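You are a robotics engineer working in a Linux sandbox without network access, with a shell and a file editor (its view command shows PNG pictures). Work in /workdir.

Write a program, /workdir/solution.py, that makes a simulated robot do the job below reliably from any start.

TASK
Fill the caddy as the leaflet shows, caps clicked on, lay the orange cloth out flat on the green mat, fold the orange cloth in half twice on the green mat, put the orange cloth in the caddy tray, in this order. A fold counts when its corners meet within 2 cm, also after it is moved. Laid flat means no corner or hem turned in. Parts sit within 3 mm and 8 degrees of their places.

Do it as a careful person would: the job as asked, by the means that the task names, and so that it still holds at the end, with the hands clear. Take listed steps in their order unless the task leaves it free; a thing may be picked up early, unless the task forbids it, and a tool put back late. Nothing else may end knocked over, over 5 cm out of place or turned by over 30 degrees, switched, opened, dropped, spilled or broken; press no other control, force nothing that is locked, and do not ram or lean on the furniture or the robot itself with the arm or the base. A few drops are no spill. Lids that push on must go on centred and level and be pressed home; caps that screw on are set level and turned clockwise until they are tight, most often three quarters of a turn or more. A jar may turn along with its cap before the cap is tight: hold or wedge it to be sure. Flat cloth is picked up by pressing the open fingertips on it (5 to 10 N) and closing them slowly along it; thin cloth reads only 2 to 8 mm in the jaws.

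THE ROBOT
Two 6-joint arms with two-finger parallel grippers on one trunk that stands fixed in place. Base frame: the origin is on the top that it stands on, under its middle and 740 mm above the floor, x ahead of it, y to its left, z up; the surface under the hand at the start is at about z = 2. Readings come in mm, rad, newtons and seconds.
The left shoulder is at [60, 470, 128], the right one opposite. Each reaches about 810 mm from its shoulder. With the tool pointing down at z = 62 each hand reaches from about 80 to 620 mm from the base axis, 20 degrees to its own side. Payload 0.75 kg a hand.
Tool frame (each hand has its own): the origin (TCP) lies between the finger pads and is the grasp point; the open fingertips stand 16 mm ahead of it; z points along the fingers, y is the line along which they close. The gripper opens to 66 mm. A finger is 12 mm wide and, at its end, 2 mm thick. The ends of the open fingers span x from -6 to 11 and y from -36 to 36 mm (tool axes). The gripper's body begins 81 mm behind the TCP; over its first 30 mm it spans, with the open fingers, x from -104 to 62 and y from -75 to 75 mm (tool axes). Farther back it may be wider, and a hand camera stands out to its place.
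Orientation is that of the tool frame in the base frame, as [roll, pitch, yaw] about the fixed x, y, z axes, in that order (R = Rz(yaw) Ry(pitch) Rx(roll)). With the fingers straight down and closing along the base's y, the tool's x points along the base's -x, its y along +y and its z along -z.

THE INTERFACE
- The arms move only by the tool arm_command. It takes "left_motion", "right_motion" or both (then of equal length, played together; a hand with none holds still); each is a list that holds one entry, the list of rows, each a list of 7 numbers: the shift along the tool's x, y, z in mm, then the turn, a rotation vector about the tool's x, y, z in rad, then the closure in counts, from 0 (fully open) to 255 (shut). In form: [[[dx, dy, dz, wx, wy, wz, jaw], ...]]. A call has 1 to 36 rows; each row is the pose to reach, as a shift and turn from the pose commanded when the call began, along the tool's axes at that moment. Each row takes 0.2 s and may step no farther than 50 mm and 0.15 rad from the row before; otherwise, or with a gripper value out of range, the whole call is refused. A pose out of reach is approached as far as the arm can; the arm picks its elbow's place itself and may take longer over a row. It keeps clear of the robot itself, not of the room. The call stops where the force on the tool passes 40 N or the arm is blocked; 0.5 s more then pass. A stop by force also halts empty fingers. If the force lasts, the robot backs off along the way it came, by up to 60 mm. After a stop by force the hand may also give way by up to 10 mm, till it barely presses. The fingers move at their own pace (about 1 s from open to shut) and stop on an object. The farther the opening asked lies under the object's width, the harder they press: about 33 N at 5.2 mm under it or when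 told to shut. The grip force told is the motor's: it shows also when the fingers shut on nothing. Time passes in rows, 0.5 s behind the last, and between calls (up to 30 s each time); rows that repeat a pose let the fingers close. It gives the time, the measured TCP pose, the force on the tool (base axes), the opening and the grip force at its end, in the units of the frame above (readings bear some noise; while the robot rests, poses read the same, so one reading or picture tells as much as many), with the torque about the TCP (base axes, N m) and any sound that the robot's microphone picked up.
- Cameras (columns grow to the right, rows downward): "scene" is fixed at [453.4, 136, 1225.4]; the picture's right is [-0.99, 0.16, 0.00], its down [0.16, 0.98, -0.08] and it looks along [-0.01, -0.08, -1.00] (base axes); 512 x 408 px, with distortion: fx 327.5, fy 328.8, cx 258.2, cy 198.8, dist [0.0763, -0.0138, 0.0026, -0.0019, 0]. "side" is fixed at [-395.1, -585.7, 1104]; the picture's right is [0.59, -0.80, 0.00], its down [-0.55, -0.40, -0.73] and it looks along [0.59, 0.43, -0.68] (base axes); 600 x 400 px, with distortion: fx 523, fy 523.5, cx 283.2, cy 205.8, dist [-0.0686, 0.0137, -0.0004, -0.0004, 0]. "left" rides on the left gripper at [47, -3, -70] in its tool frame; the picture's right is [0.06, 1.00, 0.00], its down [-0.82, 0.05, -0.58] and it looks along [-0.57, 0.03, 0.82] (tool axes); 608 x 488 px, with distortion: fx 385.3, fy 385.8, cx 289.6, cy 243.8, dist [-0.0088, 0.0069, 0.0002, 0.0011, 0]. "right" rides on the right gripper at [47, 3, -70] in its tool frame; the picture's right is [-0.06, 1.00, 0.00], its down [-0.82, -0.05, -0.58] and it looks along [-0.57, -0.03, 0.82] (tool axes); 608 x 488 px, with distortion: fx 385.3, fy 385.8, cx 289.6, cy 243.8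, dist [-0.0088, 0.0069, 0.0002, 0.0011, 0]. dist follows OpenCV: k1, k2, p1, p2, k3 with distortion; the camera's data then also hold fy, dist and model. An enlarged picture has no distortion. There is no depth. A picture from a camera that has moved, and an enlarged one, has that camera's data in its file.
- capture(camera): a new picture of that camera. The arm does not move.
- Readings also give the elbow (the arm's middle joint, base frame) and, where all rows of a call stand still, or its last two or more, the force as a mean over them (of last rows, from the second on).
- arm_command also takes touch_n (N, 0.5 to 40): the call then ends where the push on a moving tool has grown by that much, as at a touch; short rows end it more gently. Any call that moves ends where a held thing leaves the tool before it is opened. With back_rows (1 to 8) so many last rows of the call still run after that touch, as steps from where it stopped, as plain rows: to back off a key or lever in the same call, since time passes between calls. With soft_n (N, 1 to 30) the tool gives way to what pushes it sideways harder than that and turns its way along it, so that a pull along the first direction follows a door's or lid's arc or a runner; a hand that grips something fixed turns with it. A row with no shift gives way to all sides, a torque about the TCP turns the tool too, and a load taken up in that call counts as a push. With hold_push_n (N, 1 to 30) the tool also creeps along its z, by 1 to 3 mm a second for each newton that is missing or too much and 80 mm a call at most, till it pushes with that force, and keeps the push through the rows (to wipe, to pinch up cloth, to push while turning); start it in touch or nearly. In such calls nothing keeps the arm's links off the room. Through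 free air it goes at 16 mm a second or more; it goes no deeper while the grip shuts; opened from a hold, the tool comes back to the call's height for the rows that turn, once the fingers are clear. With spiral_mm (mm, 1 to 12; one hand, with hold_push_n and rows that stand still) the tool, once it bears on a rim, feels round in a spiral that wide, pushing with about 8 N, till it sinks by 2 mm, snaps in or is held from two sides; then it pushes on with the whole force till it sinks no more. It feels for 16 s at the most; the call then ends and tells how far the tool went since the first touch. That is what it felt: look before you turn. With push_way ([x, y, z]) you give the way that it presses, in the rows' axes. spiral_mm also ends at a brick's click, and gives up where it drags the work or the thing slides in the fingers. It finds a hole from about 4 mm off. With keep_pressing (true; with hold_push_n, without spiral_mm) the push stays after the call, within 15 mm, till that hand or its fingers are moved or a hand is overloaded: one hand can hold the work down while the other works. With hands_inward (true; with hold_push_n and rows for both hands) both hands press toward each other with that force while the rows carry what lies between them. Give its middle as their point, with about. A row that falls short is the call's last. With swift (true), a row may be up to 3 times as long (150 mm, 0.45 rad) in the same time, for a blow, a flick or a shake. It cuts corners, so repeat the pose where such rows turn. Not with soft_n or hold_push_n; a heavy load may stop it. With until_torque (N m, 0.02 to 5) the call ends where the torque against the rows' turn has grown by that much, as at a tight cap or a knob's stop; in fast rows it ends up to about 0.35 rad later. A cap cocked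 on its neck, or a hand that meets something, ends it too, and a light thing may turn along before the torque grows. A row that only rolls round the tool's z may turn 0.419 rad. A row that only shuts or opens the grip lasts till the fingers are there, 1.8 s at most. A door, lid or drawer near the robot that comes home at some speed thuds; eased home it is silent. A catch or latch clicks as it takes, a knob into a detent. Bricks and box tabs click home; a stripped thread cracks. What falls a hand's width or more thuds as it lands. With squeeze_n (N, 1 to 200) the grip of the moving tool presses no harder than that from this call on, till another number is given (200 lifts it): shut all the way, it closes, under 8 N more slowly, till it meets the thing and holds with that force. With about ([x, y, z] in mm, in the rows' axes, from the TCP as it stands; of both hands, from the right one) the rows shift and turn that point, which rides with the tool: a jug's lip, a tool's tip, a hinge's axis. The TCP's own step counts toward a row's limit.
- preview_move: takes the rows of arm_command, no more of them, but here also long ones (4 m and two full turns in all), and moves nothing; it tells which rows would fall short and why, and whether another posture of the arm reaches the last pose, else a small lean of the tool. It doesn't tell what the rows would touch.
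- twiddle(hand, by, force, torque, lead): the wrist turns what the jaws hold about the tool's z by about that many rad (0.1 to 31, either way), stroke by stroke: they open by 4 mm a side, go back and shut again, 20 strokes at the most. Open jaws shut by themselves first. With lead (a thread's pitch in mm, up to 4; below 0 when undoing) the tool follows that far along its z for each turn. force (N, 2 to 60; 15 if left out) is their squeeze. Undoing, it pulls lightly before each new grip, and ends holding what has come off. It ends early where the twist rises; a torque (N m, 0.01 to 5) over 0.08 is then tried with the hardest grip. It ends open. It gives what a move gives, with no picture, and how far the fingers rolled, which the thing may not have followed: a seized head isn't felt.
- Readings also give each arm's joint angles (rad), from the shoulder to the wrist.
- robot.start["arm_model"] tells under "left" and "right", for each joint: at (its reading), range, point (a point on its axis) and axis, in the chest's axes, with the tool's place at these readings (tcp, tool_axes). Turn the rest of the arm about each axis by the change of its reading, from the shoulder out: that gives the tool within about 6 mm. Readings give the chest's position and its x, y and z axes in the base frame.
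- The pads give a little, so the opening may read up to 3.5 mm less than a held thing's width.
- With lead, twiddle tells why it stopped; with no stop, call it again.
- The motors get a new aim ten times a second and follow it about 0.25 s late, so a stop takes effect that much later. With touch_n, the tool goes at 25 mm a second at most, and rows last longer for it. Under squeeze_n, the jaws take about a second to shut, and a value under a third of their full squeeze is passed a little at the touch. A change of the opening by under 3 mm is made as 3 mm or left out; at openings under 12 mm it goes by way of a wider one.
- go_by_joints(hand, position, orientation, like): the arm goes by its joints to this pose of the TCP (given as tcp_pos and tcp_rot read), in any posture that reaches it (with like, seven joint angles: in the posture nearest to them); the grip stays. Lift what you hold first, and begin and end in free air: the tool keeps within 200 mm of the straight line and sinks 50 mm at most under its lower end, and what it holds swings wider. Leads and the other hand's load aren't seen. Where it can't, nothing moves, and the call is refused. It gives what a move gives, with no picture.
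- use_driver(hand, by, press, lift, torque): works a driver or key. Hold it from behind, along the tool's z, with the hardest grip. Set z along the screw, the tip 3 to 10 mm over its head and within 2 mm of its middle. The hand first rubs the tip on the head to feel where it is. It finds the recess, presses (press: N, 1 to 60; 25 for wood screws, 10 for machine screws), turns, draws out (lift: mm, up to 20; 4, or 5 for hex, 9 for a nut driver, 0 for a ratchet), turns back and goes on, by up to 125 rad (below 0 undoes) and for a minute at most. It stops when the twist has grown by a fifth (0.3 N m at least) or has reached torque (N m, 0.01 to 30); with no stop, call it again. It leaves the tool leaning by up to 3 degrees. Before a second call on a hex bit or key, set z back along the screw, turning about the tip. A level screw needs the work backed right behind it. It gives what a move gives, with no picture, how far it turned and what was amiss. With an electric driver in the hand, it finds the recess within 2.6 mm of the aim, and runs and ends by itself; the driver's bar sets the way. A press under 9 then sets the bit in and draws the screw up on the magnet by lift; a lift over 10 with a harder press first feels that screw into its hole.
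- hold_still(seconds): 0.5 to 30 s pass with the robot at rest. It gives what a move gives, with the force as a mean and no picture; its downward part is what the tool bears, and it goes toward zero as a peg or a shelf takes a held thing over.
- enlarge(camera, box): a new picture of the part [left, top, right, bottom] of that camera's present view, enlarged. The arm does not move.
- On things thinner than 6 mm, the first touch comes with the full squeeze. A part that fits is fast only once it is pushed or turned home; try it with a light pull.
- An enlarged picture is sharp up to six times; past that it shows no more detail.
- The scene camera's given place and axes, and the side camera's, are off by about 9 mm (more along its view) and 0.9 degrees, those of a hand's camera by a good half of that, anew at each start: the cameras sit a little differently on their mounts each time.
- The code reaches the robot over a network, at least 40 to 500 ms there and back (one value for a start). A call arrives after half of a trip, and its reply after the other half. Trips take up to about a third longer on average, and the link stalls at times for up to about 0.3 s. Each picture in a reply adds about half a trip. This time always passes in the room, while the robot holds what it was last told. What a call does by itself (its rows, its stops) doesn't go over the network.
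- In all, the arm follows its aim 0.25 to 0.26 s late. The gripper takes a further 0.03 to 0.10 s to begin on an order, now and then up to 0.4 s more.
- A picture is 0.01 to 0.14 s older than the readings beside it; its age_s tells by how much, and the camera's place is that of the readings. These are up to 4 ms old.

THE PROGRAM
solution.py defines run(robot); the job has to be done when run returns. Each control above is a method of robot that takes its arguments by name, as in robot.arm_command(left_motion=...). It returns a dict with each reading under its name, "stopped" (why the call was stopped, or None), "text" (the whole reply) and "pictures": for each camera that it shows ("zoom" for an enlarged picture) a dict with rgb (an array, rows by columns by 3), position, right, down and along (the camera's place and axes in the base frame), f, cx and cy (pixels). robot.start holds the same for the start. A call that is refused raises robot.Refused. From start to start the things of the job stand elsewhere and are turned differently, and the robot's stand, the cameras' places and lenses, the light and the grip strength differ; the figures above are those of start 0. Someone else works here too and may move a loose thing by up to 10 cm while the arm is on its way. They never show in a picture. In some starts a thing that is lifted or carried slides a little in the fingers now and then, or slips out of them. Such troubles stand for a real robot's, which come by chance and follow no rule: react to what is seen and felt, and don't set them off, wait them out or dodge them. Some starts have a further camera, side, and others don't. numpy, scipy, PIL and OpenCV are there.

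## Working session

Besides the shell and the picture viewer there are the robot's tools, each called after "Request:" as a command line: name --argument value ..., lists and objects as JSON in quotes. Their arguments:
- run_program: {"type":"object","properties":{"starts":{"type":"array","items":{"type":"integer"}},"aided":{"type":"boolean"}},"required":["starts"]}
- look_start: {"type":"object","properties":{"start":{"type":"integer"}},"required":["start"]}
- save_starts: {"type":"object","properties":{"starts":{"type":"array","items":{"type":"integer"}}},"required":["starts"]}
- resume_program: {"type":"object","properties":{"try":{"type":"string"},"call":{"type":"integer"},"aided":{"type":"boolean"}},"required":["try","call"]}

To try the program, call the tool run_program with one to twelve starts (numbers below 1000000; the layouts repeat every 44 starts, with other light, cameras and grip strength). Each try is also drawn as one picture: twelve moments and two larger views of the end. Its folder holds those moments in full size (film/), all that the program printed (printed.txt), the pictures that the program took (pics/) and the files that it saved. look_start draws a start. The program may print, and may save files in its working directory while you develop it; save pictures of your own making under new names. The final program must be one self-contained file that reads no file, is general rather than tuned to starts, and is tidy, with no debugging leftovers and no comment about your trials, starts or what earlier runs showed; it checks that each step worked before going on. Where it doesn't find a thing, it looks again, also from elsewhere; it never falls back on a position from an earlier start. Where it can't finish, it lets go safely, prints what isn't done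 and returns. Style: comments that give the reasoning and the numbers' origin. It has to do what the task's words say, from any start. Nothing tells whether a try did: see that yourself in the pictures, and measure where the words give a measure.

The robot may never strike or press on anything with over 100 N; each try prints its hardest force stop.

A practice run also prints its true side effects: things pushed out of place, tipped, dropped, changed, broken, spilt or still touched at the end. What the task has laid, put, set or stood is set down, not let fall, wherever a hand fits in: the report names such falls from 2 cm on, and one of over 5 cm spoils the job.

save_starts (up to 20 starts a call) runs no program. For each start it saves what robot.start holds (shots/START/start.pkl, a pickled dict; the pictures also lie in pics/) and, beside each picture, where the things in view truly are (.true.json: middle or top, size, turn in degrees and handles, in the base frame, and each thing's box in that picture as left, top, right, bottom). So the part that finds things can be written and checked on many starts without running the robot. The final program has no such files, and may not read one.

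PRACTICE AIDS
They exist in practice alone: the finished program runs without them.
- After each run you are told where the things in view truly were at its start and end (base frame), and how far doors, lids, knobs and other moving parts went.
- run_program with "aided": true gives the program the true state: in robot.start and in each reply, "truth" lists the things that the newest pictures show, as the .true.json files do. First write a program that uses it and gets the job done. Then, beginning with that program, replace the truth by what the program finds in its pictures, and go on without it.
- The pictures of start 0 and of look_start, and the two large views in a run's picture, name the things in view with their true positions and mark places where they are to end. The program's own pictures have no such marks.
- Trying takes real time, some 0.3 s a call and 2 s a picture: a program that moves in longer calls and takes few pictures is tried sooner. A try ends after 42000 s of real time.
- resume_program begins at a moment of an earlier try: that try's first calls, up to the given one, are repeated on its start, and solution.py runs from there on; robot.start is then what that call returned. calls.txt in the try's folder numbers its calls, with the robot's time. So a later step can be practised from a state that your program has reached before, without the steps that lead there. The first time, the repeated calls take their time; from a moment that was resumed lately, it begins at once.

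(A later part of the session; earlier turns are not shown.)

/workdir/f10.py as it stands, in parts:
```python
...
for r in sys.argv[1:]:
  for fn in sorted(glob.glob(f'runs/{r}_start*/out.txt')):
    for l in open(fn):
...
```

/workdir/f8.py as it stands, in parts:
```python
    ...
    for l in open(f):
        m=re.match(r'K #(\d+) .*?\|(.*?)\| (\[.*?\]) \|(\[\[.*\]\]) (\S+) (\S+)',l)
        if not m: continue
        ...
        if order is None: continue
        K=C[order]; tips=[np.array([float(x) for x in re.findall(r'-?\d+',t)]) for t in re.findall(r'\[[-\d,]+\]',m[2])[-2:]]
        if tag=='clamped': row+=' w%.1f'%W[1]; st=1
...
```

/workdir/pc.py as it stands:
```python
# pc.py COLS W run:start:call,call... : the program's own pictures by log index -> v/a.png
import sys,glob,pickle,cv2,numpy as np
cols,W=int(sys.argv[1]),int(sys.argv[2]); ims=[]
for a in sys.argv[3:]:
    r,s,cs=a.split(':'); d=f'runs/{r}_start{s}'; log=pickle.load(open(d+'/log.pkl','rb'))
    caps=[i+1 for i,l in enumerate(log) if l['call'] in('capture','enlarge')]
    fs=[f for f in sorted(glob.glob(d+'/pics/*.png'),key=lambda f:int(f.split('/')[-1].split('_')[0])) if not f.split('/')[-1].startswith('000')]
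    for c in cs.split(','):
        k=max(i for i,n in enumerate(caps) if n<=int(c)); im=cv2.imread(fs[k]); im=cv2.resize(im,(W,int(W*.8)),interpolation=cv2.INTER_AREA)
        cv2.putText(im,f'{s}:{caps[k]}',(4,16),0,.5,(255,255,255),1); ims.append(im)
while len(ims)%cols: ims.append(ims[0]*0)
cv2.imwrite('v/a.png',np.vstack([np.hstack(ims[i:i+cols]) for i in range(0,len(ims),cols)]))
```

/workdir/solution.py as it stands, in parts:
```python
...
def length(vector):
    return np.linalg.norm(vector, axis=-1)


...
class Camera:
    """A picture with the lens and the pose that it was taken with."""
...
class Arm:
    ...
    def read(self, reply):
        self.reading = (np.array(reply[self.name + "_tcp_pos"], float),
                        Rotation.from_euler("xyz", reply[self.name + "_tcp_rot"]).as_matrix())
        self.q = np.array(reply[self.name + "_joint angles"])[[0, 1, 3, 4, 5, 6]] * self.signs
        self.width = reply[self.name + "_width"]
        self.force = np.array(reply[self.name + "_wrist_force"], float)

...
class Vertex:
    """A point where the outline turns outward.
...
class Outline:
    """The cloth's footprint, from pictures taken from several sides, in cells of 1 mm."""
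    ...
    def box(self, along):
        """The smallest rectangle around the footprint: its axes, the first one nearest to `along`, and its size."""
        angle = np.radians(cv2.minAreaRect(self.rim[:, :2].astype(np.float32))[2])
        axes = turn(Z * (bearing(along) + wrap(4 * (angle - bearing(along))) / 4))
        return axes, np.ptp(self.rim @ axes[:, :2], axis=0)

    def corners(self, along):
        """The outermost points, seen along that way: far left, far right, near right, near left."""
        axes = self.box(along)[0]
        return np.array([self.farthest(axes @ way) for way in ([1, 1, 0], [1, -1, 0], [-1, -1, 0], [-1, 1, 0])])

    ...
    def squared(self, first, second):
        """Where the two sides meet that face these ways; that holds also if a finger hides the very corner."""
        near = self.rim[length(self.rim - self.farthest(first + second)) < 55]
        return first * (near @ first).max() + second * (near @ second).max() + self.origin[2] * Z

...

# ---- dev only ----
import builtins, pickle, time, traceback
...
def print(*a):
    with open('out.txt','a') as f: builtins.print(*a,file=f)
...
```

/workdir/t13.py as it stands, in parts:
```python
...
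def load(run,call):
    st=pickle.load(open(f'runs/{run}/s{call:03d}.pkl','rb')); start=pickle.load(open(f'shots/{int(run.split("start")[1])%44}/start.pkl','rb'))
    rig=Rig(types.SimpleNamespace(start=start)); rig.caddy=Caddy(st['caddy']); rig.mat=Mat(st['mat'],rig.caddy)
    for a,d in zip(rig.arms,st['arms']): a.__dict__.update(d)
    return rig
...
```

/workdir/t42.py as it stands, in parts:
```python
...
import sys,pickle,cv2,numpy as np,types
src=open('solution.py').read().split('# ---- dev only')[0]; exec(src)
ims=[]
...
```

View /workdir/v/a.png

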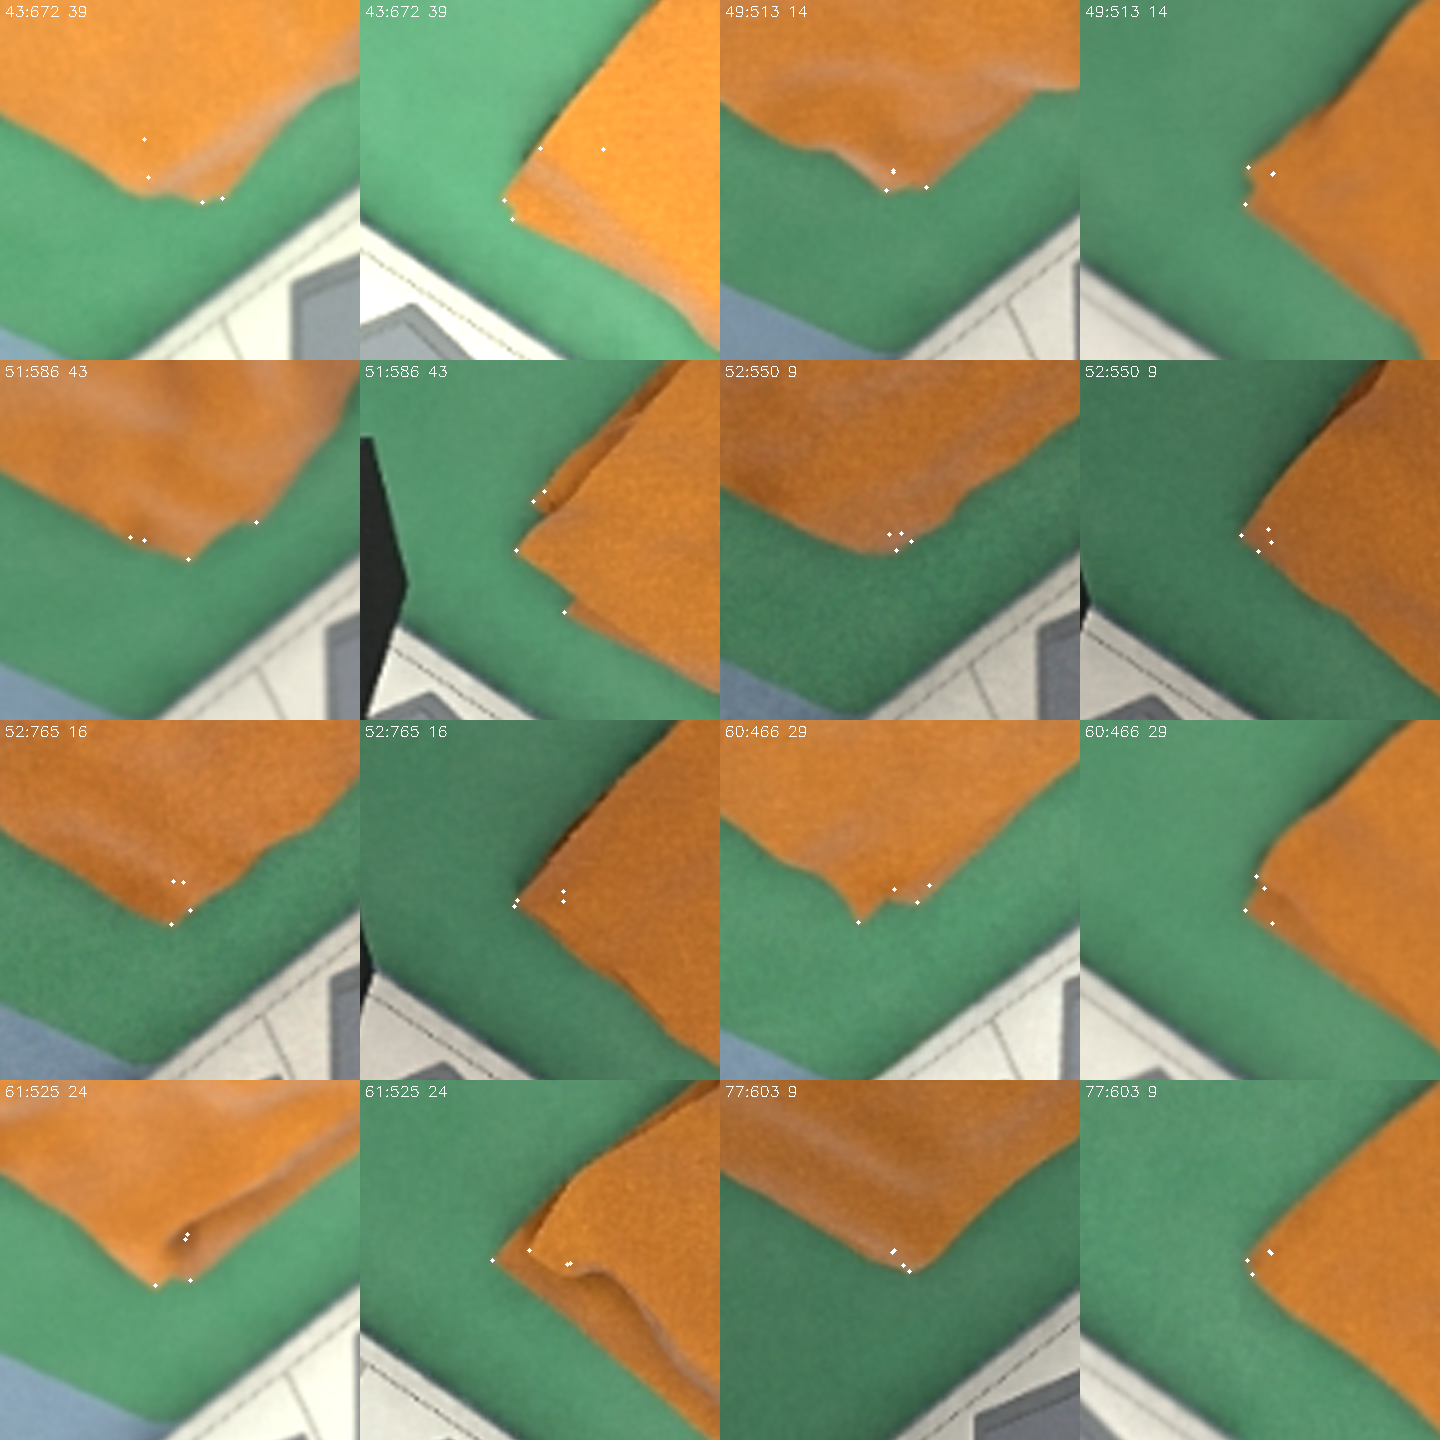

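```bash
cd /workdir && python3 kl.py 063 55,77,50,59,51 'lifted|before|slid|clamped' | cut -c1-170 | head -32; python3 pc.py 4 400 063:60:441,443,446,448 063:61:481,486,490,492
```

```text
55 
  #539 lifted [[494.0, -13.0], [493.0, -155.0], [216.0, -143.0]] [247,-51,,72] [,275,-198,,301] [1.8, 65.8] [[214,-145,3],[219,-142,4],[493,-156,3],[488,-152,3]] 0.4783.0
  #545 before [249,-52,,77] [228,-86,,34] [1.8, 65.8] [[215,-142,3],[219,-139,5],[493,-156,3],[488,-152,3]] 0.4687.0
  #549 slid [249,-53,,79] [264,-86,,36] [1.8, 65.8] [[215,-141,3],[221,-139,5],[493,-156,3],[488,-152,3]] 0.4689.0
  #553 slid [250,-53,,79] [,263,-115,,,37] [1.8, 65.8] [[222,-150,19],[225,-146,20],[493,-156,3],[488,-152,3]] 0.4689.0
  #555 clamped [250,-53,,79] [,243,-112,,,22] [1.8, 1.9] [[219,-145,34],[224,-149,33],[492,-156,3],[488,-152,3]] 0.4690.0 DONE
77  The cloth has to be laid out again: a move was stopped: stopped in row 3 (right hand): the
  #569 lifted [[486.0, -18.0], [485.0, -157.0], [209.0, -140.0]] [241,-46,,72] [,268,-200,,302] [2.4, 65.6] [[208,-141,3],[482,-156,4],[485,-157,3],[207,-139,3]] 0.4682.0
  #573 before [242,-47,,76] [220,-80,,37] [2.4, 65.6] [[209,-138,3],[482,-156,4],[485,-157,3],[208,-136,3]] 0.4585.0
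  #578 slid [243,-47,,77] [256,-83,,35] [2.4, 65.6] [[210,-138,3],[482,-156,4],[485,-157,3],[208,-134,3]] 0.4587.0
  #582 slid [243,-47,,77] [,255,-109,,,37] [2.4, 65.6] [[212,-146,22],[482,-156,4],[485,-157,3],[213,-142,21]] 0.4587.0
  #584 clamped [243,-47,,78] [,237,-108,,,20] [2.4, 1.9] [[213,-148,34],[480,-157,4],[483,-157,3],[212,-142,32]] 0.4588.0 DONE
50 
  #418 lifted [[501.0, -16.0], [502.0, -157.0], [222.0, -149.0]] [255,-52,,69] [,283,-194,,302] [1.9, 65.8] [[500,-159,5],[226,-149,4],[220,-150,3],[496,-153,3]] 0.4879.0
  #421 before [256,-53,,73] [232,-87,,36] [1.9, 65.8] [[500,-159,5],[226,-147,4],[220,-148,3],[496,-153,3]] 0.4783.0
  #423 slid [256,-53,,74] [268,-87,,35] [1.9, 65.8] [[500,-159,5],[226,-148,5],[221,-149,3],[496,-153,3]] 0.4783.0
  #425 slid [256,-53,,74] [,268,-118,,,35] [1.9, 65.8] [[500,-159,5],[229,-155,19],[225,-157,20],[496,-153,3]] 0.4783.0
  #427 clamped [256,-53,,74] [,252,-119,,,20] [1.9, 1.9] [[500,-159,5],[229,-156,31],[225,-157,32],[495,-154,3]] 0.4784.0 DONE
59 
  #428 lifted [[500.0, -9.0], [501.0, -152.0], [222.0, -151.0]] [251,-55,,71] [,276,-197,,302] [1.6, 65.6] [[227,-149,6],[498,-151,4],[500,-150,3],[221,-152,3]] 0.4681.0
  #434 before [253,-56,,75] [231,-91,,37] [1.6, 65.6] [[227,-148,6],[498,-151,4],[500,-150,3],[221,-150,3]] 0.4585.0
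  #437 slid [253,-57,,76] [265,-92,,35] [1.6, 65.6] [[227,-148,9],[498,-151,4],[500,-150,3],[221,-148,5]] 0.4586.0
  #442 slid [253,-57,,76] [,268,-120,,,36] [1.6, 65.6] [[230,-152,21],[498,-151,4],[500,-150,3],[226,-154,22]] 0.4587.0
  #444 clamped [253,-57,,78] [,248,-116,,,23] [1.6, 1.8] [[232,-154,35],[495,-151,4],[497,-151,3],[224,-151,34]] 0.4487.0 The cloth has to be laid out again: the layers o
51 
  #550 lifted [[493.0, -18.0], [492.0, -158.0], [216.0, -154.0]] [250,-56,,71] [,274,-198,,299] [1.8, 66.0] [[481,-156,7],[492,-156,3],[215,-158,9],[213,-129,15]] 0.4777.
  #556 before [250,-55,,72] [227,-96,,38] [1.8, 66.0] [[481,-156,7],[492,-156,3],[214,-157,10],[213,-128,15]] 0.4678.0
  #560 slid [251,-55,,73] [262,-97,,36] [1.8, 66.0] [[481,-156,7],[492,-156,3],[215,-158,12],[215,-132,21]] 0.4678.0
  #565 slid [251,-54,,72] [,262,-125,,,39] [1.8, 66.0] [[481,-156,7],[492,-156,3],[218,-157,24],[214,-131,28]] 0.4579.0
  #567 clamped [251,-54,,73] [,239,-120,,,22] [1.8, 2.0] [[477,-157,7],[488,-156,3],[215,-157,30],[212,-129,37]] 0.4580.0 The cloth has to be laid out again: the layers o
```

View /workdir/v/a.png

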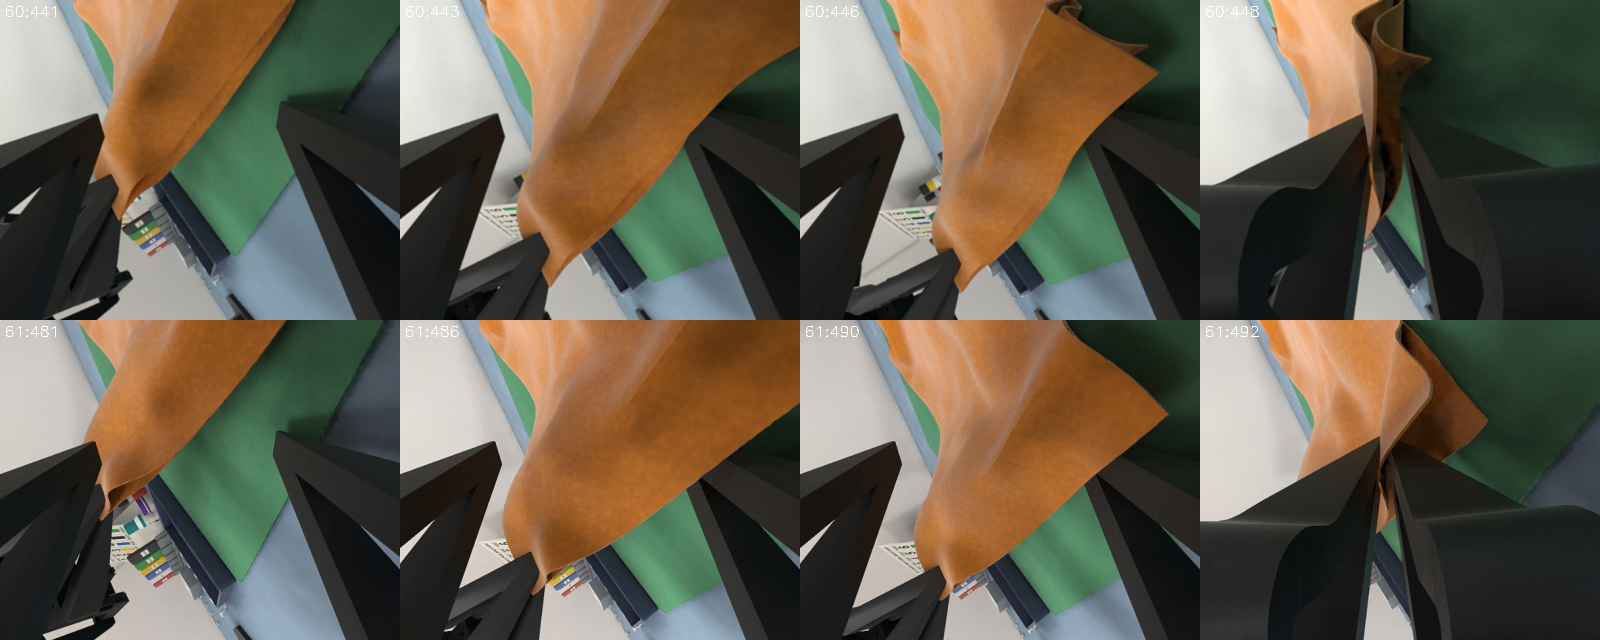

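```bash
cd /workdir && cat f10.py | head -40; cat > f12.py <<'E'
# f12.py RUNS : per fold attempt: truth at stages + saved outlines -> f12.pkl
import sys,glob,re,pickle,numpy as np
exec(open('solution.py').read().split('# ---- dev only')[0])
def outline(d,n):
    o=pickle.load(open(f'{d}/o{n:03d}.pkl','rb')); cams=[]
    for c in o['cams']:
        cam=Camera.__new__(Camera); cam.__dict__.update(c); cams.append(cam)
    ol=Outline(cams,o['around']*[1,1,0]+[0,0,3]); ol.cameras=None; ol.inside=ol.inside.astype(np.float16); return dict(ol.__dict__)
A=[]
for r in sys.argv[1:]:
  for f in sorted(glob.glob(f'runs/{r}_start*/out.txt')):
    d=f[:-8]; cur=None
    for l in open(f):
        m=re.match(r'K #(\d+) .*?\|(.*?)\| (\[.*?\]) \|(\[\[.*\]\]) (\S+) (\S+)',l)
        if not m: continue
        n=int(m[1]); C=np.array(eval(m[4]),float); tag=m[2].split()[0]; W=eval(m[3])
        if tag=='flat':
            order=[np.argmax(C@w) for w in([1,1,0],[1,-1,0],[-1,-1,0],[-1,1,0])]; cur=dict(id=d[5:].replace('_start',':'),ev=[],ol=[]); A.append(cur)
        if cur is None: continue
        if tag in('square','setback'): cur['end']=m[2]; cur=None; continue
        tips=[np.array([float(x) for x in re.findall(r'-?\d+',t)]) for t in re.findall(r'\[[-\d,]+\]',m[2])[-2:]]
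        cur['ev'].append((tag,n,C[order],W,tips,m[2]))
        if tag in('box','flat'): cur['ol'].append(outline(d,n))
pickle.dump(A,open('f12.pkl','wb')); print(len(A))
E
time python3 f12.py 060 061 062 063 | tail -1
```

```text
# f10.py RUNS : outline checks against the true corner spread
import sys,glob,re,numpy as np
R={1:[],2:[],3:[]}
for r in sys.argv[1:]:
  for fn in sorted(glob.glob(f'runs/{r}_start*/out.txt')):
    for l in open(fn):
        m=re.match(r'K #(\d+) .*?\|(.*?)\| (\[.*?\]) \|(\[\[.*\]\])',l)
        if not m: continue
        tag=m[2].split()[0]; C=np.array(eval(m[4]),float)
        if tag=='flat': order=[np.argmax(C@w) for w in([1,1,0],[1,-1,0],[-1,-1,0],[-1,1,0])]
        if tag=='box':
            a,b,fill=map(float,re.match(r'box \[\s*([\d.]+)\s+([\d.]+)\] fill ([\d.]+)',m[2]).groups()); K=C[order]
            k=1 if a>220 else 3 if C[:,1].mean()>60 else 2
            d=max(np.linalg.norm(K[0]-K[1]),np.linalg.norm(K[2]-K[3])) if k==1 else np.linalg.norm(K[:,None]-K,axis=-1).max()
            R[k].append((fill,a,b,d,r[1:]+':'+fn.split('start')[1][:-8]+':'+m[1]))
for k in R:
    print(k,' '.join('%.3f[%d,%d]%s%d'%(f,a,b,'=' if d<=20 else '!!',d)+('('+n+')' if d>20 and f>.93 else '') for f,a,b,d,n in sorted(R[k])))
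44
real	0m32.900s
user	0m31.074s
sys	0m2.545s
```

```bash
cd /workdir && cat > f13.py <<'E'
import pickle,numpy as np,sys
exec(open('solution.py').read().split('# ---- dev only')[0])
A=pickle.load(open('f12.pkl','rb')); f=lambda v:''.join('%4.0f'%x for x in v)
def O(d):
    o=Outline.__new__(Outline); o.__dict__.update(d); o.inside=o.inside.astype(np.float32); return o
sp=lambda K:np.linalg.norm(K[:,None]-K,axis=-1).max()
print('id | F1 L2-L1 L3-L4 | w | bottom shift | top-bottom(L3,L4 vs max of L1,L2) | meas O-F (far side, open side) | spread mat, tray')
for a in A:
    B=[e for e in a['ev'] if e[0]=='box']
    if len(B)<2: continue
    K1,K2=B[0][2],B[1][2]; o1,o2=O(a['ol'][1]),O(a['ol'][2]); al,inw,_=o1.box(X)[0].T
    w=[e[3][1] for e in a['ev'] if e[0]=='clamped']
    F=o1.squared(al,-inw); G=o2.squared(al,-inw); bot=np.array([K2[:2,0].max(),K2[:2,1].min()])
    print(a['id'].ljust(7),f((K1[1]-K1[0])[:2]),f((K1[2]-K1[3])[:2]),'|',str(w).ljust(10),'|',f((K2[:2]-K1[:2]).mean(0)[:2]),'|',f(K2[2,:2]-bot),f(K2[3,:2]-bot),'|',f((G-F)[:2]),'| %3.0f'%sp(K2),'%3.0f'%sp(B[2][2]) if len(B)>2 else '', f((B[2][2][2:].mean(0)-B[2][2][:2].mean(0))[:2]) if len(B)>2 else '')
E
python3 f13.py | head -50
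```

```text
id | F1 L2-L1 L3-L4 | w | bottom shift | top-bottom(L3,L4 vs max of L1,L2) | meas O-F (far side, open side) | spread mat, tray
061:46     1  -1    3  -3 | [1.9]      |    0  -0 |    9   1    1  -7 |    6  -3 |  12  27   19  -8
061:54    -7  -7   -4   1 | [1.8]      |   -2   0 |   17   3    8  -3 |   15   2 |  22  41   32 -10
061:66     8  -1    8  -1 | [1.7]      |  -12  -4 |  -98  56   -2  -1 |   -5   1 | 113 116  -44  26
061:70    -9   9    1   1 | [2.0]      |    3  -6 |    9  -3    0  -8 |   11  -5 |  18  29   24 -13
061:74     3  -3    5   1 | [1.8]      |  -12  -4 |    4  10   -3   9 |   -3  -0 |  11  37   32   0
061:75     0   1    3   2 | [2.1]      |   -6  -2 |    3  16    3   2 |    3   1 |  17  31   20  -0
061:76    -7  -1    2   3 | [1.8]      |   -0  -0 |    7   1    5  -8 |    7  -8 |  11  29   20  -6
061:81    -4  -2    0   0 | [1.6]      |  -10  -3 |  -86  63   -2  14 |   -3  -1 | 107 113  -46  39
061:81    -1  -1    2  -1 | [2.1]      |    0  -2 |   20  12   16  14 |   17  -1 |  23  32   30   4
061:82    15 -26    2   4 | [2.0]      |   -1  -1 |    7  -8   -7 -13 |   10 -13 |  40  58   27 -30
061:84     2  -3    5   3 | [1.5]      |  -10  -4 |  -94  59   -4  -2 |   -5  -1 | 111 120  -44  24
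062:44     3  -2    5   0 | [1.6, 1.6, 1.6] |   -4   0 |   13 -15   16 -14 |   14 -11 |  27  22  -16 -14
062:44     2  -2    0  -2 | [1.8]      |   -2  -2 |   28 -19   17 -19 |   35 -36 |  40  
062:45    -4  -5    0   2 | [1.7, 1.7, 1.7] |   -2   0 |   17   0   15  -4 |   15  -4 |  18  13    6  -9
062:45    -3  -2   -1   0 | [1.7, 1.7, 1.7] |   -3   0 |   16   1   -2  -7 |   13  -4 |  20  17    1   0
062:48    -1  -3    4   5 | [1.6, 1.6, 1.6] |   -4  -1 |   12   2   12  -5 |    9  -4 |  15  12    8   0
062:53    -7  -2    2   1 | [2.0]      |   -1   0 |   11   3    3  -2 |    9  -0 |  14  18    0   2
062:56    -2  -4   -1   0 | [2.0]      |    1  -2 |   22 -17   24 -20 |   31 -22 |  42  29   -5 -26
062:58     4  -4    2   0 | [2.7]      |   -4  -0 |   24  -4   18 -14 |   19 -13 |  31  
062:58   -14  -2  -29   9 | [2.4]      |   -3  -1 |   42  21  -21   6 |   44  -3 |  65  
062:63     5  -3    7   3 | [1.9]      |   -4  -1 |    8  -2   10  -4 |   10  -3 |  18   5   -1  -0
062:71    -2  -3    4   3 | [2.0]      |   -2  -0 |   16  -3   10 -10 |   13  -9 |  18   6   -2  -2
062:77     4  29    6  -6 | [1.9]      |   -0  -2 |    3   0   -1   7 |    9  -1 |  30  30   -2   0
062:79    -3  -1    7   3 | [1.8]      |   -0  -0 |   15  -1   15  -6 |   15  -3 |  17  13   10  -4
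062:85    -1   0    4   0 | [2.0]      |   -4  -2 |   18   0   17  -3 |   18  -4 |  20   9    4  -6
063:43    12 -13    0   1 | [1.7, 1.7] |   -4  -0 |   26   8   22   2 |   18  -1 |  39  36   -2 -25
063:49    -6  -1    1   0 | [1.7, 1.7] |   -2   0 |   14   0    3  -7 |   11  -5 |  14  
063:50     4  -6    4   3 | [1.9]      |   -2   0 |    5  -3    4  -6 |    9  -6 |  20   7   -3   0
063:51   -11   0   -3  20 | [2.0]      |   -4  -2 |   25  30   15   5 |   18  -1 |  43  
063:52    -3   0    1  -1 | [1.7, 1.7] |    1   0 |    5   2    4  -5 |    8  -4 |   9  
063:52    -3  -3   -4   2 | [2.0]      |   -2  -0 |   11  -8    4 -10 |   12  -7 |  16  
063:55     5  -4    4   2 | [1.9]      |   -2  -2 |    8  -1    7  -3 |   11  -2 |  15   5   -1  -2
063:57     0   0    4  -1 | [1.7, 1.7] |    0   0 |    2  -6    0   2 |    3  -6 |  10  17    3   6
063:59    -2  -1    6   5 | [1.8]      |   -4  -2 |   15  10   14   3 |   13   2 |  19  24   20  -4
063:60    -9  -3   -3   4 | [8.4]      |   -2  -4 |    2   0  -18  -7 |   -0  -7 |  29  34   -4  12
063:61    -8   0   -7   0 | [1.6, 2.2] |   -2  -2 |   15 -17   -3 -13 |    9 -13 |  24  
063:61    -4   0    1   2 | [3.2]      |   -6  -0 |   20 -10   21 -13 |   14 -11 |  26  
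063:77    -4   0    1   0 | [1.9]      |   -3  -2 |    7  -3    7   0 |    8  -3 |   9   7    4   0
```

```bash
cd /workdir && cat > f14.py <<'E'
import pickle,numpy as np,sys
exec(open('solution.py').read().split('# ---- dev only')[0])
A=pickle.load(open('f12.pkl','rb')); f=lambda v:''.join('%4.0f'%x for x in v)
def O(d):
    o=Outline.__new__(Outline); o.__dict__.update(d); o.inside=o.inside.astype(np.float32); return o
print('id n | flat: true sides, diagonals, z | flaws | pinch w | F1 far near | box fill | far width, near width, flaw far, near')
for a in A:
    B=[e for e in a['ev'] if e[0]=='box']
    if len(B)<1: continue
    K0=a['ev'][0][2]; K1=B[0][2]; o0,o1=O(a['ol'][0]),O(a['ol'][1]); ax,size=o1.box(X); al,inw,_=ax.T
    w=[e[3] for e in a['ev'] if e[0]=='pinch'][-1]
    fl=[Vertex(o0.rim,c).flaw for c in o0.corners(X)]; c1=o1.corners(X); R=o1.rim@ax; x0,x1=R[:,0].min(),R[:,0].max()
    wd=[np.ptp(R[(R[:,0]>lo)&(R[:,0]<hi),1]) for lo,hi in((x1-35,x1-5),(x0+5,x0+35))]
    print(a['id'][1:].ljust(6),a['ev'][0][1],f(length(K0-np.roll(K0,1,0))),f(length(K0-np.roll(K0,2,0))[:2]),'z%2d'%K0[:,2].max(),'|',' '.join('%.1f'%x for x in fl),'|',w,'|',f((K1[1]-K1[0])[:2]),f((K1[2]-K1[3])[:2]),'|',f(size),'%.3f'%(o1.area/size.prod()),f(wd),' '.join('%.1f'%Vertex(o1.rim,c1[k]).flaw for k in(1,2)),'!!' if max(length(K1[1]-K1[0]),length(K1[2]-K1[3]))>12 else '')
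E
python3 f14.py | head -50
```

```text
id n | flat: true sides, diagonals, z | flaws | pinch w | F1 far near | box fill | far width, near width, flaw far, near
61:46  157  272 271 275 268  382 386 z 7 | 0.4 1.3 0.6 1.2 | [5.3, 2.7] |   10  32   11  -6 |  285 149 0.916  146 146 1.1 1.2 !!
61:46  348  273 273 273 276  383 391 z 8 | 1.0 1.4 1.7 0.6 | [4.0, 1.9] |    1  -1    3  -3 |  282 145 0.962  142 144 0.8 0.9 
61:54  376  276 268 273 277  385 388 z 5 | 0.5 1.7 1.6 0.5 | [1.8, 1.8] |   -7  -7   -4   1 |  282 142 0.970  141 142 2.3 0.6 
61:66  144  273 272 273 276  387 386 z 3 | 0.8 1.1 0.6 0.7 | [1.7, 2.0] |   23   6 -152-121 |  245 140 0.684  140  71 1.5 6.9 !!
61:66  294  272 271 275 269  376 393 z 3 | 1.0 1.6 0.4 0.7 | [2.0, 1.7] |    8  -1    8  -1 |  285 148 0.940  143 148 0.9 0.8 
61:70  299  274 264 268 270  384 377 z12 | 1.1 1.6 0.9 0.7 | [1.7, 2.0] |   -9   9    1   1 |  279 145 0.960  141 144 0.8 0.6 !!
61:74  185  277 276 274 277  387 393 z 4 | 0.6 0.5 1.1 0.3 | [1.8, 1.9] |    3  -3    5   1 |  281 146 0.941  142 145 2.6 0.7 
61:75  329  273 271 271 271  385 383 z12 | 0.9 1.0 0.7 0.8 | [2.0, 2.0] |    0   1    3   2 |  283 146 0.953  142 145 2.0 0.5 
61:76  176  275 277 273 271  386 389 z 3 | 0.3 1.1 0.5 0.4 | [1.8, 1.8] |   -7  -1    2   3 |  281 144 0.955  141 143 1.5 0.5 
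61:81  113  275 277 270 272  385 389 z 4 | 0.6 0.8 0.5 0.6 | [3.7, 2.5] |   -4  -2    0   0 |  279 145 0.956  141 144 4.1 0.7 
61:81  524  274 272 273 277  384 391 z12 | 0.8 1.5 0.5 0.6 | [2.5, 2.1] |   -1  -1    2  -1 |  282 147 0.949  140 145 3.4 0.6 
61:82  270  272 275 273 274  385 389 z11 | 1.0 1.4 1.1 0.9 | [2.0, 1.3] |   15 -26    2   4 |  288 145 0.950  144 144 0.5 0.5 !!
61:84  245  276 273 273 272  380 394 z11 | 0.6 0.6 0.5 1.2 | [1.8, 1.8] |    2  -3    5   3 |  284 146 0.961  142 145 0.8 0.5 !!
62:44  180  276 274 275 276  385 394 z 6 | 1.0 0.8 0.8 0.3 | [1.8, 1.8] |    3  -2    5   0 |  284 143 0.978  141 142 1.4 0.6 
62:44  451  272 273 274 276  385 389 z 5 | 0.7 0.6 0.8 0.7 | [1.8, 1.8] |    2  -2    0  -2 |  280 146 0.952  142 145 1.7 0.5 
62:45  137  273 274 273 276  385 390 z 8 | 1.2 0.7 1.4 0.4 | [1.7, 1.7] |   -4  -5    0   2 |  284 144 0.957  141 144 1.2 0.5 
62:45  471  273 272 276 276  387 389 z 7 | 0.7 0.8 0.9 0.5 | [1.7, 1.7] |   -3  -2   -1   0 |  280 142 0.952  139 141 1.4 0.3 
62:48  191  276 273 271 273  381 392 z 6 | 0.9 1.1 1.2 0.6 | [2.4, 3.2] |   -1  -3    4   5 |  280 146 0.958  141 145 1.3 0.4 
62:53  139  275 275 274 276  388 390 z 3 | 0.8 0.8 0.5 1.0 | [2.0, 2.3] |   -7  -2    2   1 |  279 145 0.969  140 145 0.8 0.6 
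62:56  141  273 273 276 275  385 391 z 9 | 0.9 0.7 1.5 0.4 | [3.5, 2.0] |   -2  -4   -1   0 |  280 145 0.959  142 145 1.0 0.7 
62:58  178  270 269 275 275  377 393 z 7 | 0.8 0.8 1.6 1.1 | [2.0, 2.4] |    4  -4    2   0 |  282 144 0.965  141 143 0.7 1.0 
62:58  401  270 276 275 271  384 388 z14 | 0.7 0.4 0.4 1.4 | [2.4, 1.7] |  -14  -2  -29   9 |  289 146 0.924  142 141 0.7 4.0 !!
62:63  150  275 275 276 272  382 395 z 8 | 0.7 0.6 0.5 1.0 | [1.9, 1.9] |    5  -3    7   3 |  282 144 0.965  141 144 0.5 0.5 !!
62:71  153  275 275 271 277  386 390 z 9 | 0.7 0.8 0.7 0.2 | [2.4, 4.1] |   -2  -3    4   3 |  283 145 0.966  144 145 0.5 0.4 
62:77  154  271 276 274 269  388 383 z14 | 0.6 0.9 1.0 1.3 | [1.9, 2.7] |    4  29    6  -6 |  281 146 0.943  139 145 0.7 1.7 !!
62:79  153  276 274 270 271  382 390 z 6 | 0.5 2.0 1.0 0.6 | [1.8, 2.0] |   -3  -1    7   3 |  279 146 0.958  141 144 1.0 0.3 
62:85  135  276 274 275 277  388 392 z 7 | 0.7 0.6 0.5 0.6 | [2.0, 3.2] |   -1   0    4   0 |  283 145 0.971  141 145 0.7 0.4 
63:43  600  275 276 277 275  390 390 z 4 | 1.3 0.5 0.7 0.4 | [2.1, 1.9] |   12 -13    0   1 |  285 145 0.965  142 144 1.0 0.5 !!
63:49  432  274 275 273 275  387 389 z 4 | 0.6 1.0 1.2 0.4 | [1.7, 1.7] |   -6  -1    1   0 |  283 143 0.965  142 143 1.2 0.6 
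63:50  390  272 274 276 275  380 395 z 4 | 0.7 0.7 0.6 0.5 | [1.9, 1.9] |    4  -6    4   3 |  281 143 0.972  142 143 0.6 0.1 
63:51  522  273 272 274 272  386 386 z15 | 0.8 0.8 0.5 0.6 | [1.8, 1.8] |  -11   0   -3  20 |  280 147 0.948  139 147 0.7 1.3 !!
63:52  485  272 272 274 277  387 388 z 3 | 0.4 0.6 1.5 0.6 | [2.0, 2.0] |   -3   0    1  -1 |  283 144 0.964  141 144 1.3 0.7 
63:52  708  269 273 275 276  385 388 z 6 | 0.7 0.9 0.5 1.1 | [2.0, 2.0] |   -3  -3   -4   2 |  279 144 0.963  141 142 1.0 0.8 
63:55  512  273 275 275 275  381 395 z 9 | 1.0 0.5 0.5 0.9 | [1.8, 1.8] |    5  -4    4   2 |  281 147 0.966  142 146 0.4 0.4 
63:57  452  276 272 276 276  387 391 z 8 | 0.6 0.9 0.8 0.4 | [2.3, 1.7] |    0   0    4  -1 |  283 144 0.959  142 143 0.6 0.5 
63:59  402  277 272 272 271  379 393 z 4 | 0.5 0.9 0.5 1.1 | [1.6, 1.8] |   -2  -1    6   5 |  284 147 0.955  142 147 0.5 0.8 
63:60  412  277 277 273 270  384 392 z 7 | 0.7 1.0 0.3 0.5 | [1.9, 2.1] |   -9  -3   -3   4 |  286 147 0.942  135 146 0.8 1.7 
63:61  448  272 274 272 276  387 387 z 6 | 0.8 0.9 0.9 1.1 | [1.8, 1.6] |   -8   0   -7   0 |  281 143 0.969  136 143 0.9 0.4 
63:61  644  276 273 273 274  385 390 z 5 | 0.9 2.2 0.7 0.6 | [1.8, 1.8] |   -4   0    1   2 |  280 144 0.966  140 144 1.8 0.5 
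63:77  542  276 274 276 275  388 390 z 3 | 0.6 0.6 1.0 0.4 | [2.7, 3.6] |   -4   0    1   0 |  279 145 0.968  141 145 0.7 0.5 
```

```bash
cd /workdir && cat > f15.py <<'E'
import pickle,numpy as np,sys
A=pickle.load(open('f12.pkl','rb')); f=lambda v:''.join('%4.0f'%x for x in v)
print('id n | hang: L2-L1, L3-L4, mean z far/near, far-near span L1,L2| laid | box')
for a in A:
    E={e[0]:e for e in a['ev'][::-1]}
    if 'box' not in E or 'hang' not in E: continue
    row=''
    for t in('hang','laid','box'):
        K=E[t][2]; row+=' |'+f(K[1]-K[0])+' ,'+f(K[2]-K[3])+(' z'+f([K[0,2],K[3,2]]) if t=='hang' else '')+(' s'+f([np.linalg.norm(K[0]-K[3]),np.linalg.norm(K[1]-K[2])]) if t!='laid' else '')
    K=E['box'][2]; print(a['id'][1:].ljust(6),E['hang'][1],row,'!!' if max(np.linalg.norm(K[1]-K[0]),np.linalg.norm(K[2]-K[3]))>12 else '')
E
python3 f15.py | head -50
```

```text
id n | hang: L2-L1, L3-L4, mean z far/near, far-near span L1,L2| laid | box
61:46  182  |   8   1  27 ,   9 -12   3 z  22  43 s 269 267 |   9  33   0 ,  11  -6   3 |  10  32  -1 ,  11  -6   3 s 274 273 !!
61:46  365  |   5 -26   3 ,  -9 -44   8 z  34  35 s 257 271 |   1  -1   1 ,   3  -2   4 |   1  -1   1 ,   3  -3   4 s 275 273 
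61:54  394  |  -9   2   4 ,  -8 -31  13 z  31  37 s 265 266 |  -7  -7  -1 ,  -4   0   2 |  -7  -7  -2 ,  -4   1   2 s 278 275 
61:66  162  |   1  -2   1 ,-161-109   0 z  43   3 s 256 244 |  22   6  -8 ,-152-121   0 |  23   6  -6 ,-152-121   0 s 104 227 !!
61:66  311  |   9  -5   2 ,  11   1   5 z  33  37 s 272 270 |   8  -2   1 ,   8  -2   1 |   8  -1   1 ,   8  -1   1 s 276 276 
61:70  316  |   3 -27  16 ,  -2 -20   7 z  34  39 s 263 267 | -10   9  12 ,   1   1  10 |  -9   9  12 ,   1   1  10 s 276 266 !!
61:74  203  |   5 -10   3 ,   3  -8   8 z  32  33 s 271 273 |   3  -2   2 ,   5   1   3 |   3  -3   2 ,   5   1   2 s 277 275 
61:75  345  |   0 -15   3 ,   1 -21  11 z  32  35 s 265 264 |   1   0   9 ,   3   1   1 |   0   1  10 ,   3   2   1 s 274 271 
61:76  193  |  -3  -9   8 ,  -1 -19  11 z  30  35 s 272 270 |  -7  -1   0 ,   2   3   4 |  -7  -1   0 ,   2   3   4 s 278 269 
61:81  130  |   0  -8   6 ,  -3 -17   9 z  35  35 s 261 264 |  -4  -2   2 ,   0   1   1 |  -4  -2   2 ,   0   0   1 s 276 272 
61:81  541  |  -1 -24   6 ,   0 -19   4 z  34  35 s 272 271 |  -2   0   9 ,   2   0   1 |  -1  -1   8 ,   2  -1   0 s 276 273 
61:82  287  |   6 -41  -4 ,   2 -19  16 z  38  35 s 263 265 |  15 -27   0 ,   3   4  11 |  15 -26   0 ,   2   4  11 s 261 272 !!
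61:84  262  |   7  -3   0 ,   4 -37  12 z  35  35 s 268 271 |   3  -3   3 ,   5   4  11 |   2  -3   3 ,   5   3  11 s 276 273 !!
62:44  197  |   4  -2   2 ,   5 -10   7 z  32  39 s 274 274 |   4  -3   2 ,   4   0   5 |   3  -2   2 ,   5   0   5 s 277 275 
62:44  468  |   0 -13   4 , -10  -7   4 z  29  40 s 263 272 |   3  -2   1 ,   0  -3   0 |   2  -2   1 ,   0  -2   0 s 273 275 
62:45  155  |  -2 -26   2 ,  -3 -11   8 z  30  37 s 271 271 |  -4  -4   0 ,   0   2   7 |  -4  -5   0 ,   0   2   7 s 277 273 
62:45  489  |  -5 -17   3 ,  -5   1   5 z  33  37 s 272 271 |  -3  -3   4 ,  -1   1   0 |  -3  -2   5 ,  -1   0   0 s 277 275 
62:48  208  |   0 -21   4 ,   2 -12  10 z  30  33 s 270 268 |   0  -3   2 ,   4   5   1 |  -1  -3   2 ,   4   5   1 s 277 272 
62:53  165  |  -9  -3   5 ,   0 -11   8 z  26  38 s 273 265 |  -7  -2   0 ,   1   1   2 |  -7  -2   0 ,   2   1   2 s 279 270 
62:56  159  |  -1 -19   3 ,  -2 -28   9 z  31  41 s 271 272 |  -1  -4   1 ,  -1   0   1 |  -2  -4   1 ,  -1   0   1 s 276 275 
62:58  194  |   7  -1   0 , -14 -43   9 z  30  35 s 251 272 |   4  -4   0 ,   2   1   2 |   4  -4   0 ,   2   0   2 s 273 275 
62:58  428  | -12   3   6 , -31 -11  31 z  32  35 s 250 270 | -14  -2  -3 , -29   8   4 | -14  -2  -3 , -29   9   4 s 258 274 !!
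62:63  168  |   3 -28   1 ,   5 -15  12 z  33  34 s 274 272 |   6  -3   1 ,   7   3  10 |   5  -3   1 ,   7   3  10 s 277 275 !!
62:71  171  |   4 -28   5 ,   1 -17  11 z  34  34 s 265 268 |  -1  -3   1 ,   3   2   8 |  -2  -3   0 ,   4   3   8 s 278 272 
62:77  180  |   3  -1  32 ,   1 -18   1 z  34  36 s 268 271 |   4  29   2 ,   6  -6   5 |   4  29   2 ,   6  -6   6 s 274 273 !!
62:79  170  |   4 -23   5 ,   2 -25   9 z  32  34 s 265 267 |  -3  -1   1 ,   7   3   2 |  -3  -1   1 ,   7   3   2 s 278 268 
62:85  170  |  -4 -13   6 ,  -1  -8   8 z  34  36 s 273 270 |  -1   0   5 ,   4   0   1 |  -1   0   5 ,   4   0   1 s 278 273 
63:43  617  |   3 -22   1 ,  -5 -14  10 z  33  34 s 265 273 |  13 -14  -1 ,  -1   0   1 |  12 -13   0 ,   0   1   1 s 265 276 !!
63:49  450  |  -5 -20   7 ,  -1 -29   6 z  34  39 s 270 267 |  -6  -1   0 ,   0   0   4 |  -6  -1   0 ,   1   0   4 s 278 271 
63:50  408  |   4  -5   2 ,   6   0  11 z  33  36 s 270 268 |   5  -5   1 ,   4   2   1 |   4  -6   2 ,   4   3   1 s 276 276 
63:51  539  |  -8 -20   0 ,   0  -2  20 z  36  35 s 271 262 |  -9   0   5 ,  -3  20  -1 | -11   0   4 ,  -3  20  -1 s 277 269 !!
63:52  503  |  -3  -4   6 ,  -4 -21   8 z  35  35 s 271 272 |  -3   0   1 ,   0  -1   2 |  -3   0   2 ,   1  -1   2 s 278 274 
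63:52  726  |  -3 -28   2 ,  -8 -11  13 z  33  28 s 267 272 |  -2  -3   0 ,  -3   2   1 |  -3  -3   0 ,  -4   2   2 s 275 276 
63:55  530  |   4 -10   2 ,   3 -18  13 z  29  38 s 270 272 |   5  -3   0 ,   4   2   6 |   5  -4   0 ,   4   2   5 s 274 275 
63:57  469  |  10  -4   4 ,   4 -10   5 z  27  33 s 266 272 |   1   0   3 ,   4  -1   0 |   0   0   4 ,   4  -1   0 s 278 274 
63:59  419  |   0 -17  10 ,   5 -19   9 z  30  37 s 273 268 |  -2  -1   0 ,   5   5   2 |  -2  -1   1 ,   6   5   2 s 278 270 
63:60  429  |  -7  -8   3 ,   1 -21  11 z  32  31 s 277 270 |  -9  -3   1 ,  -3   4   1 |  -9  -3   1 ,  -3   4   1 s 279 272 
63:61  466  |  -4  -3   6 , -10 -25  10 z  32  43 s 257 264 | -13   6   0 ,  -8   1   1 |  -8   0   0 ,  -7   0   0 s 272 271 
63:61  661  |  -5 -10   5 ,  -2 -21   9 z  37  33 s 269 266 |  -4   0   3 ,   1   3   1 |  -4   0   3 ,   1   2   1 s 277 272 
63:77  560  |  -6  -6   5 ,  -2 -30   5 z  32  39 s 277 272 |  -4   0   1 ,   1   0   1 |  -4   0   1 ,   1   0   1 s 279 274 
```

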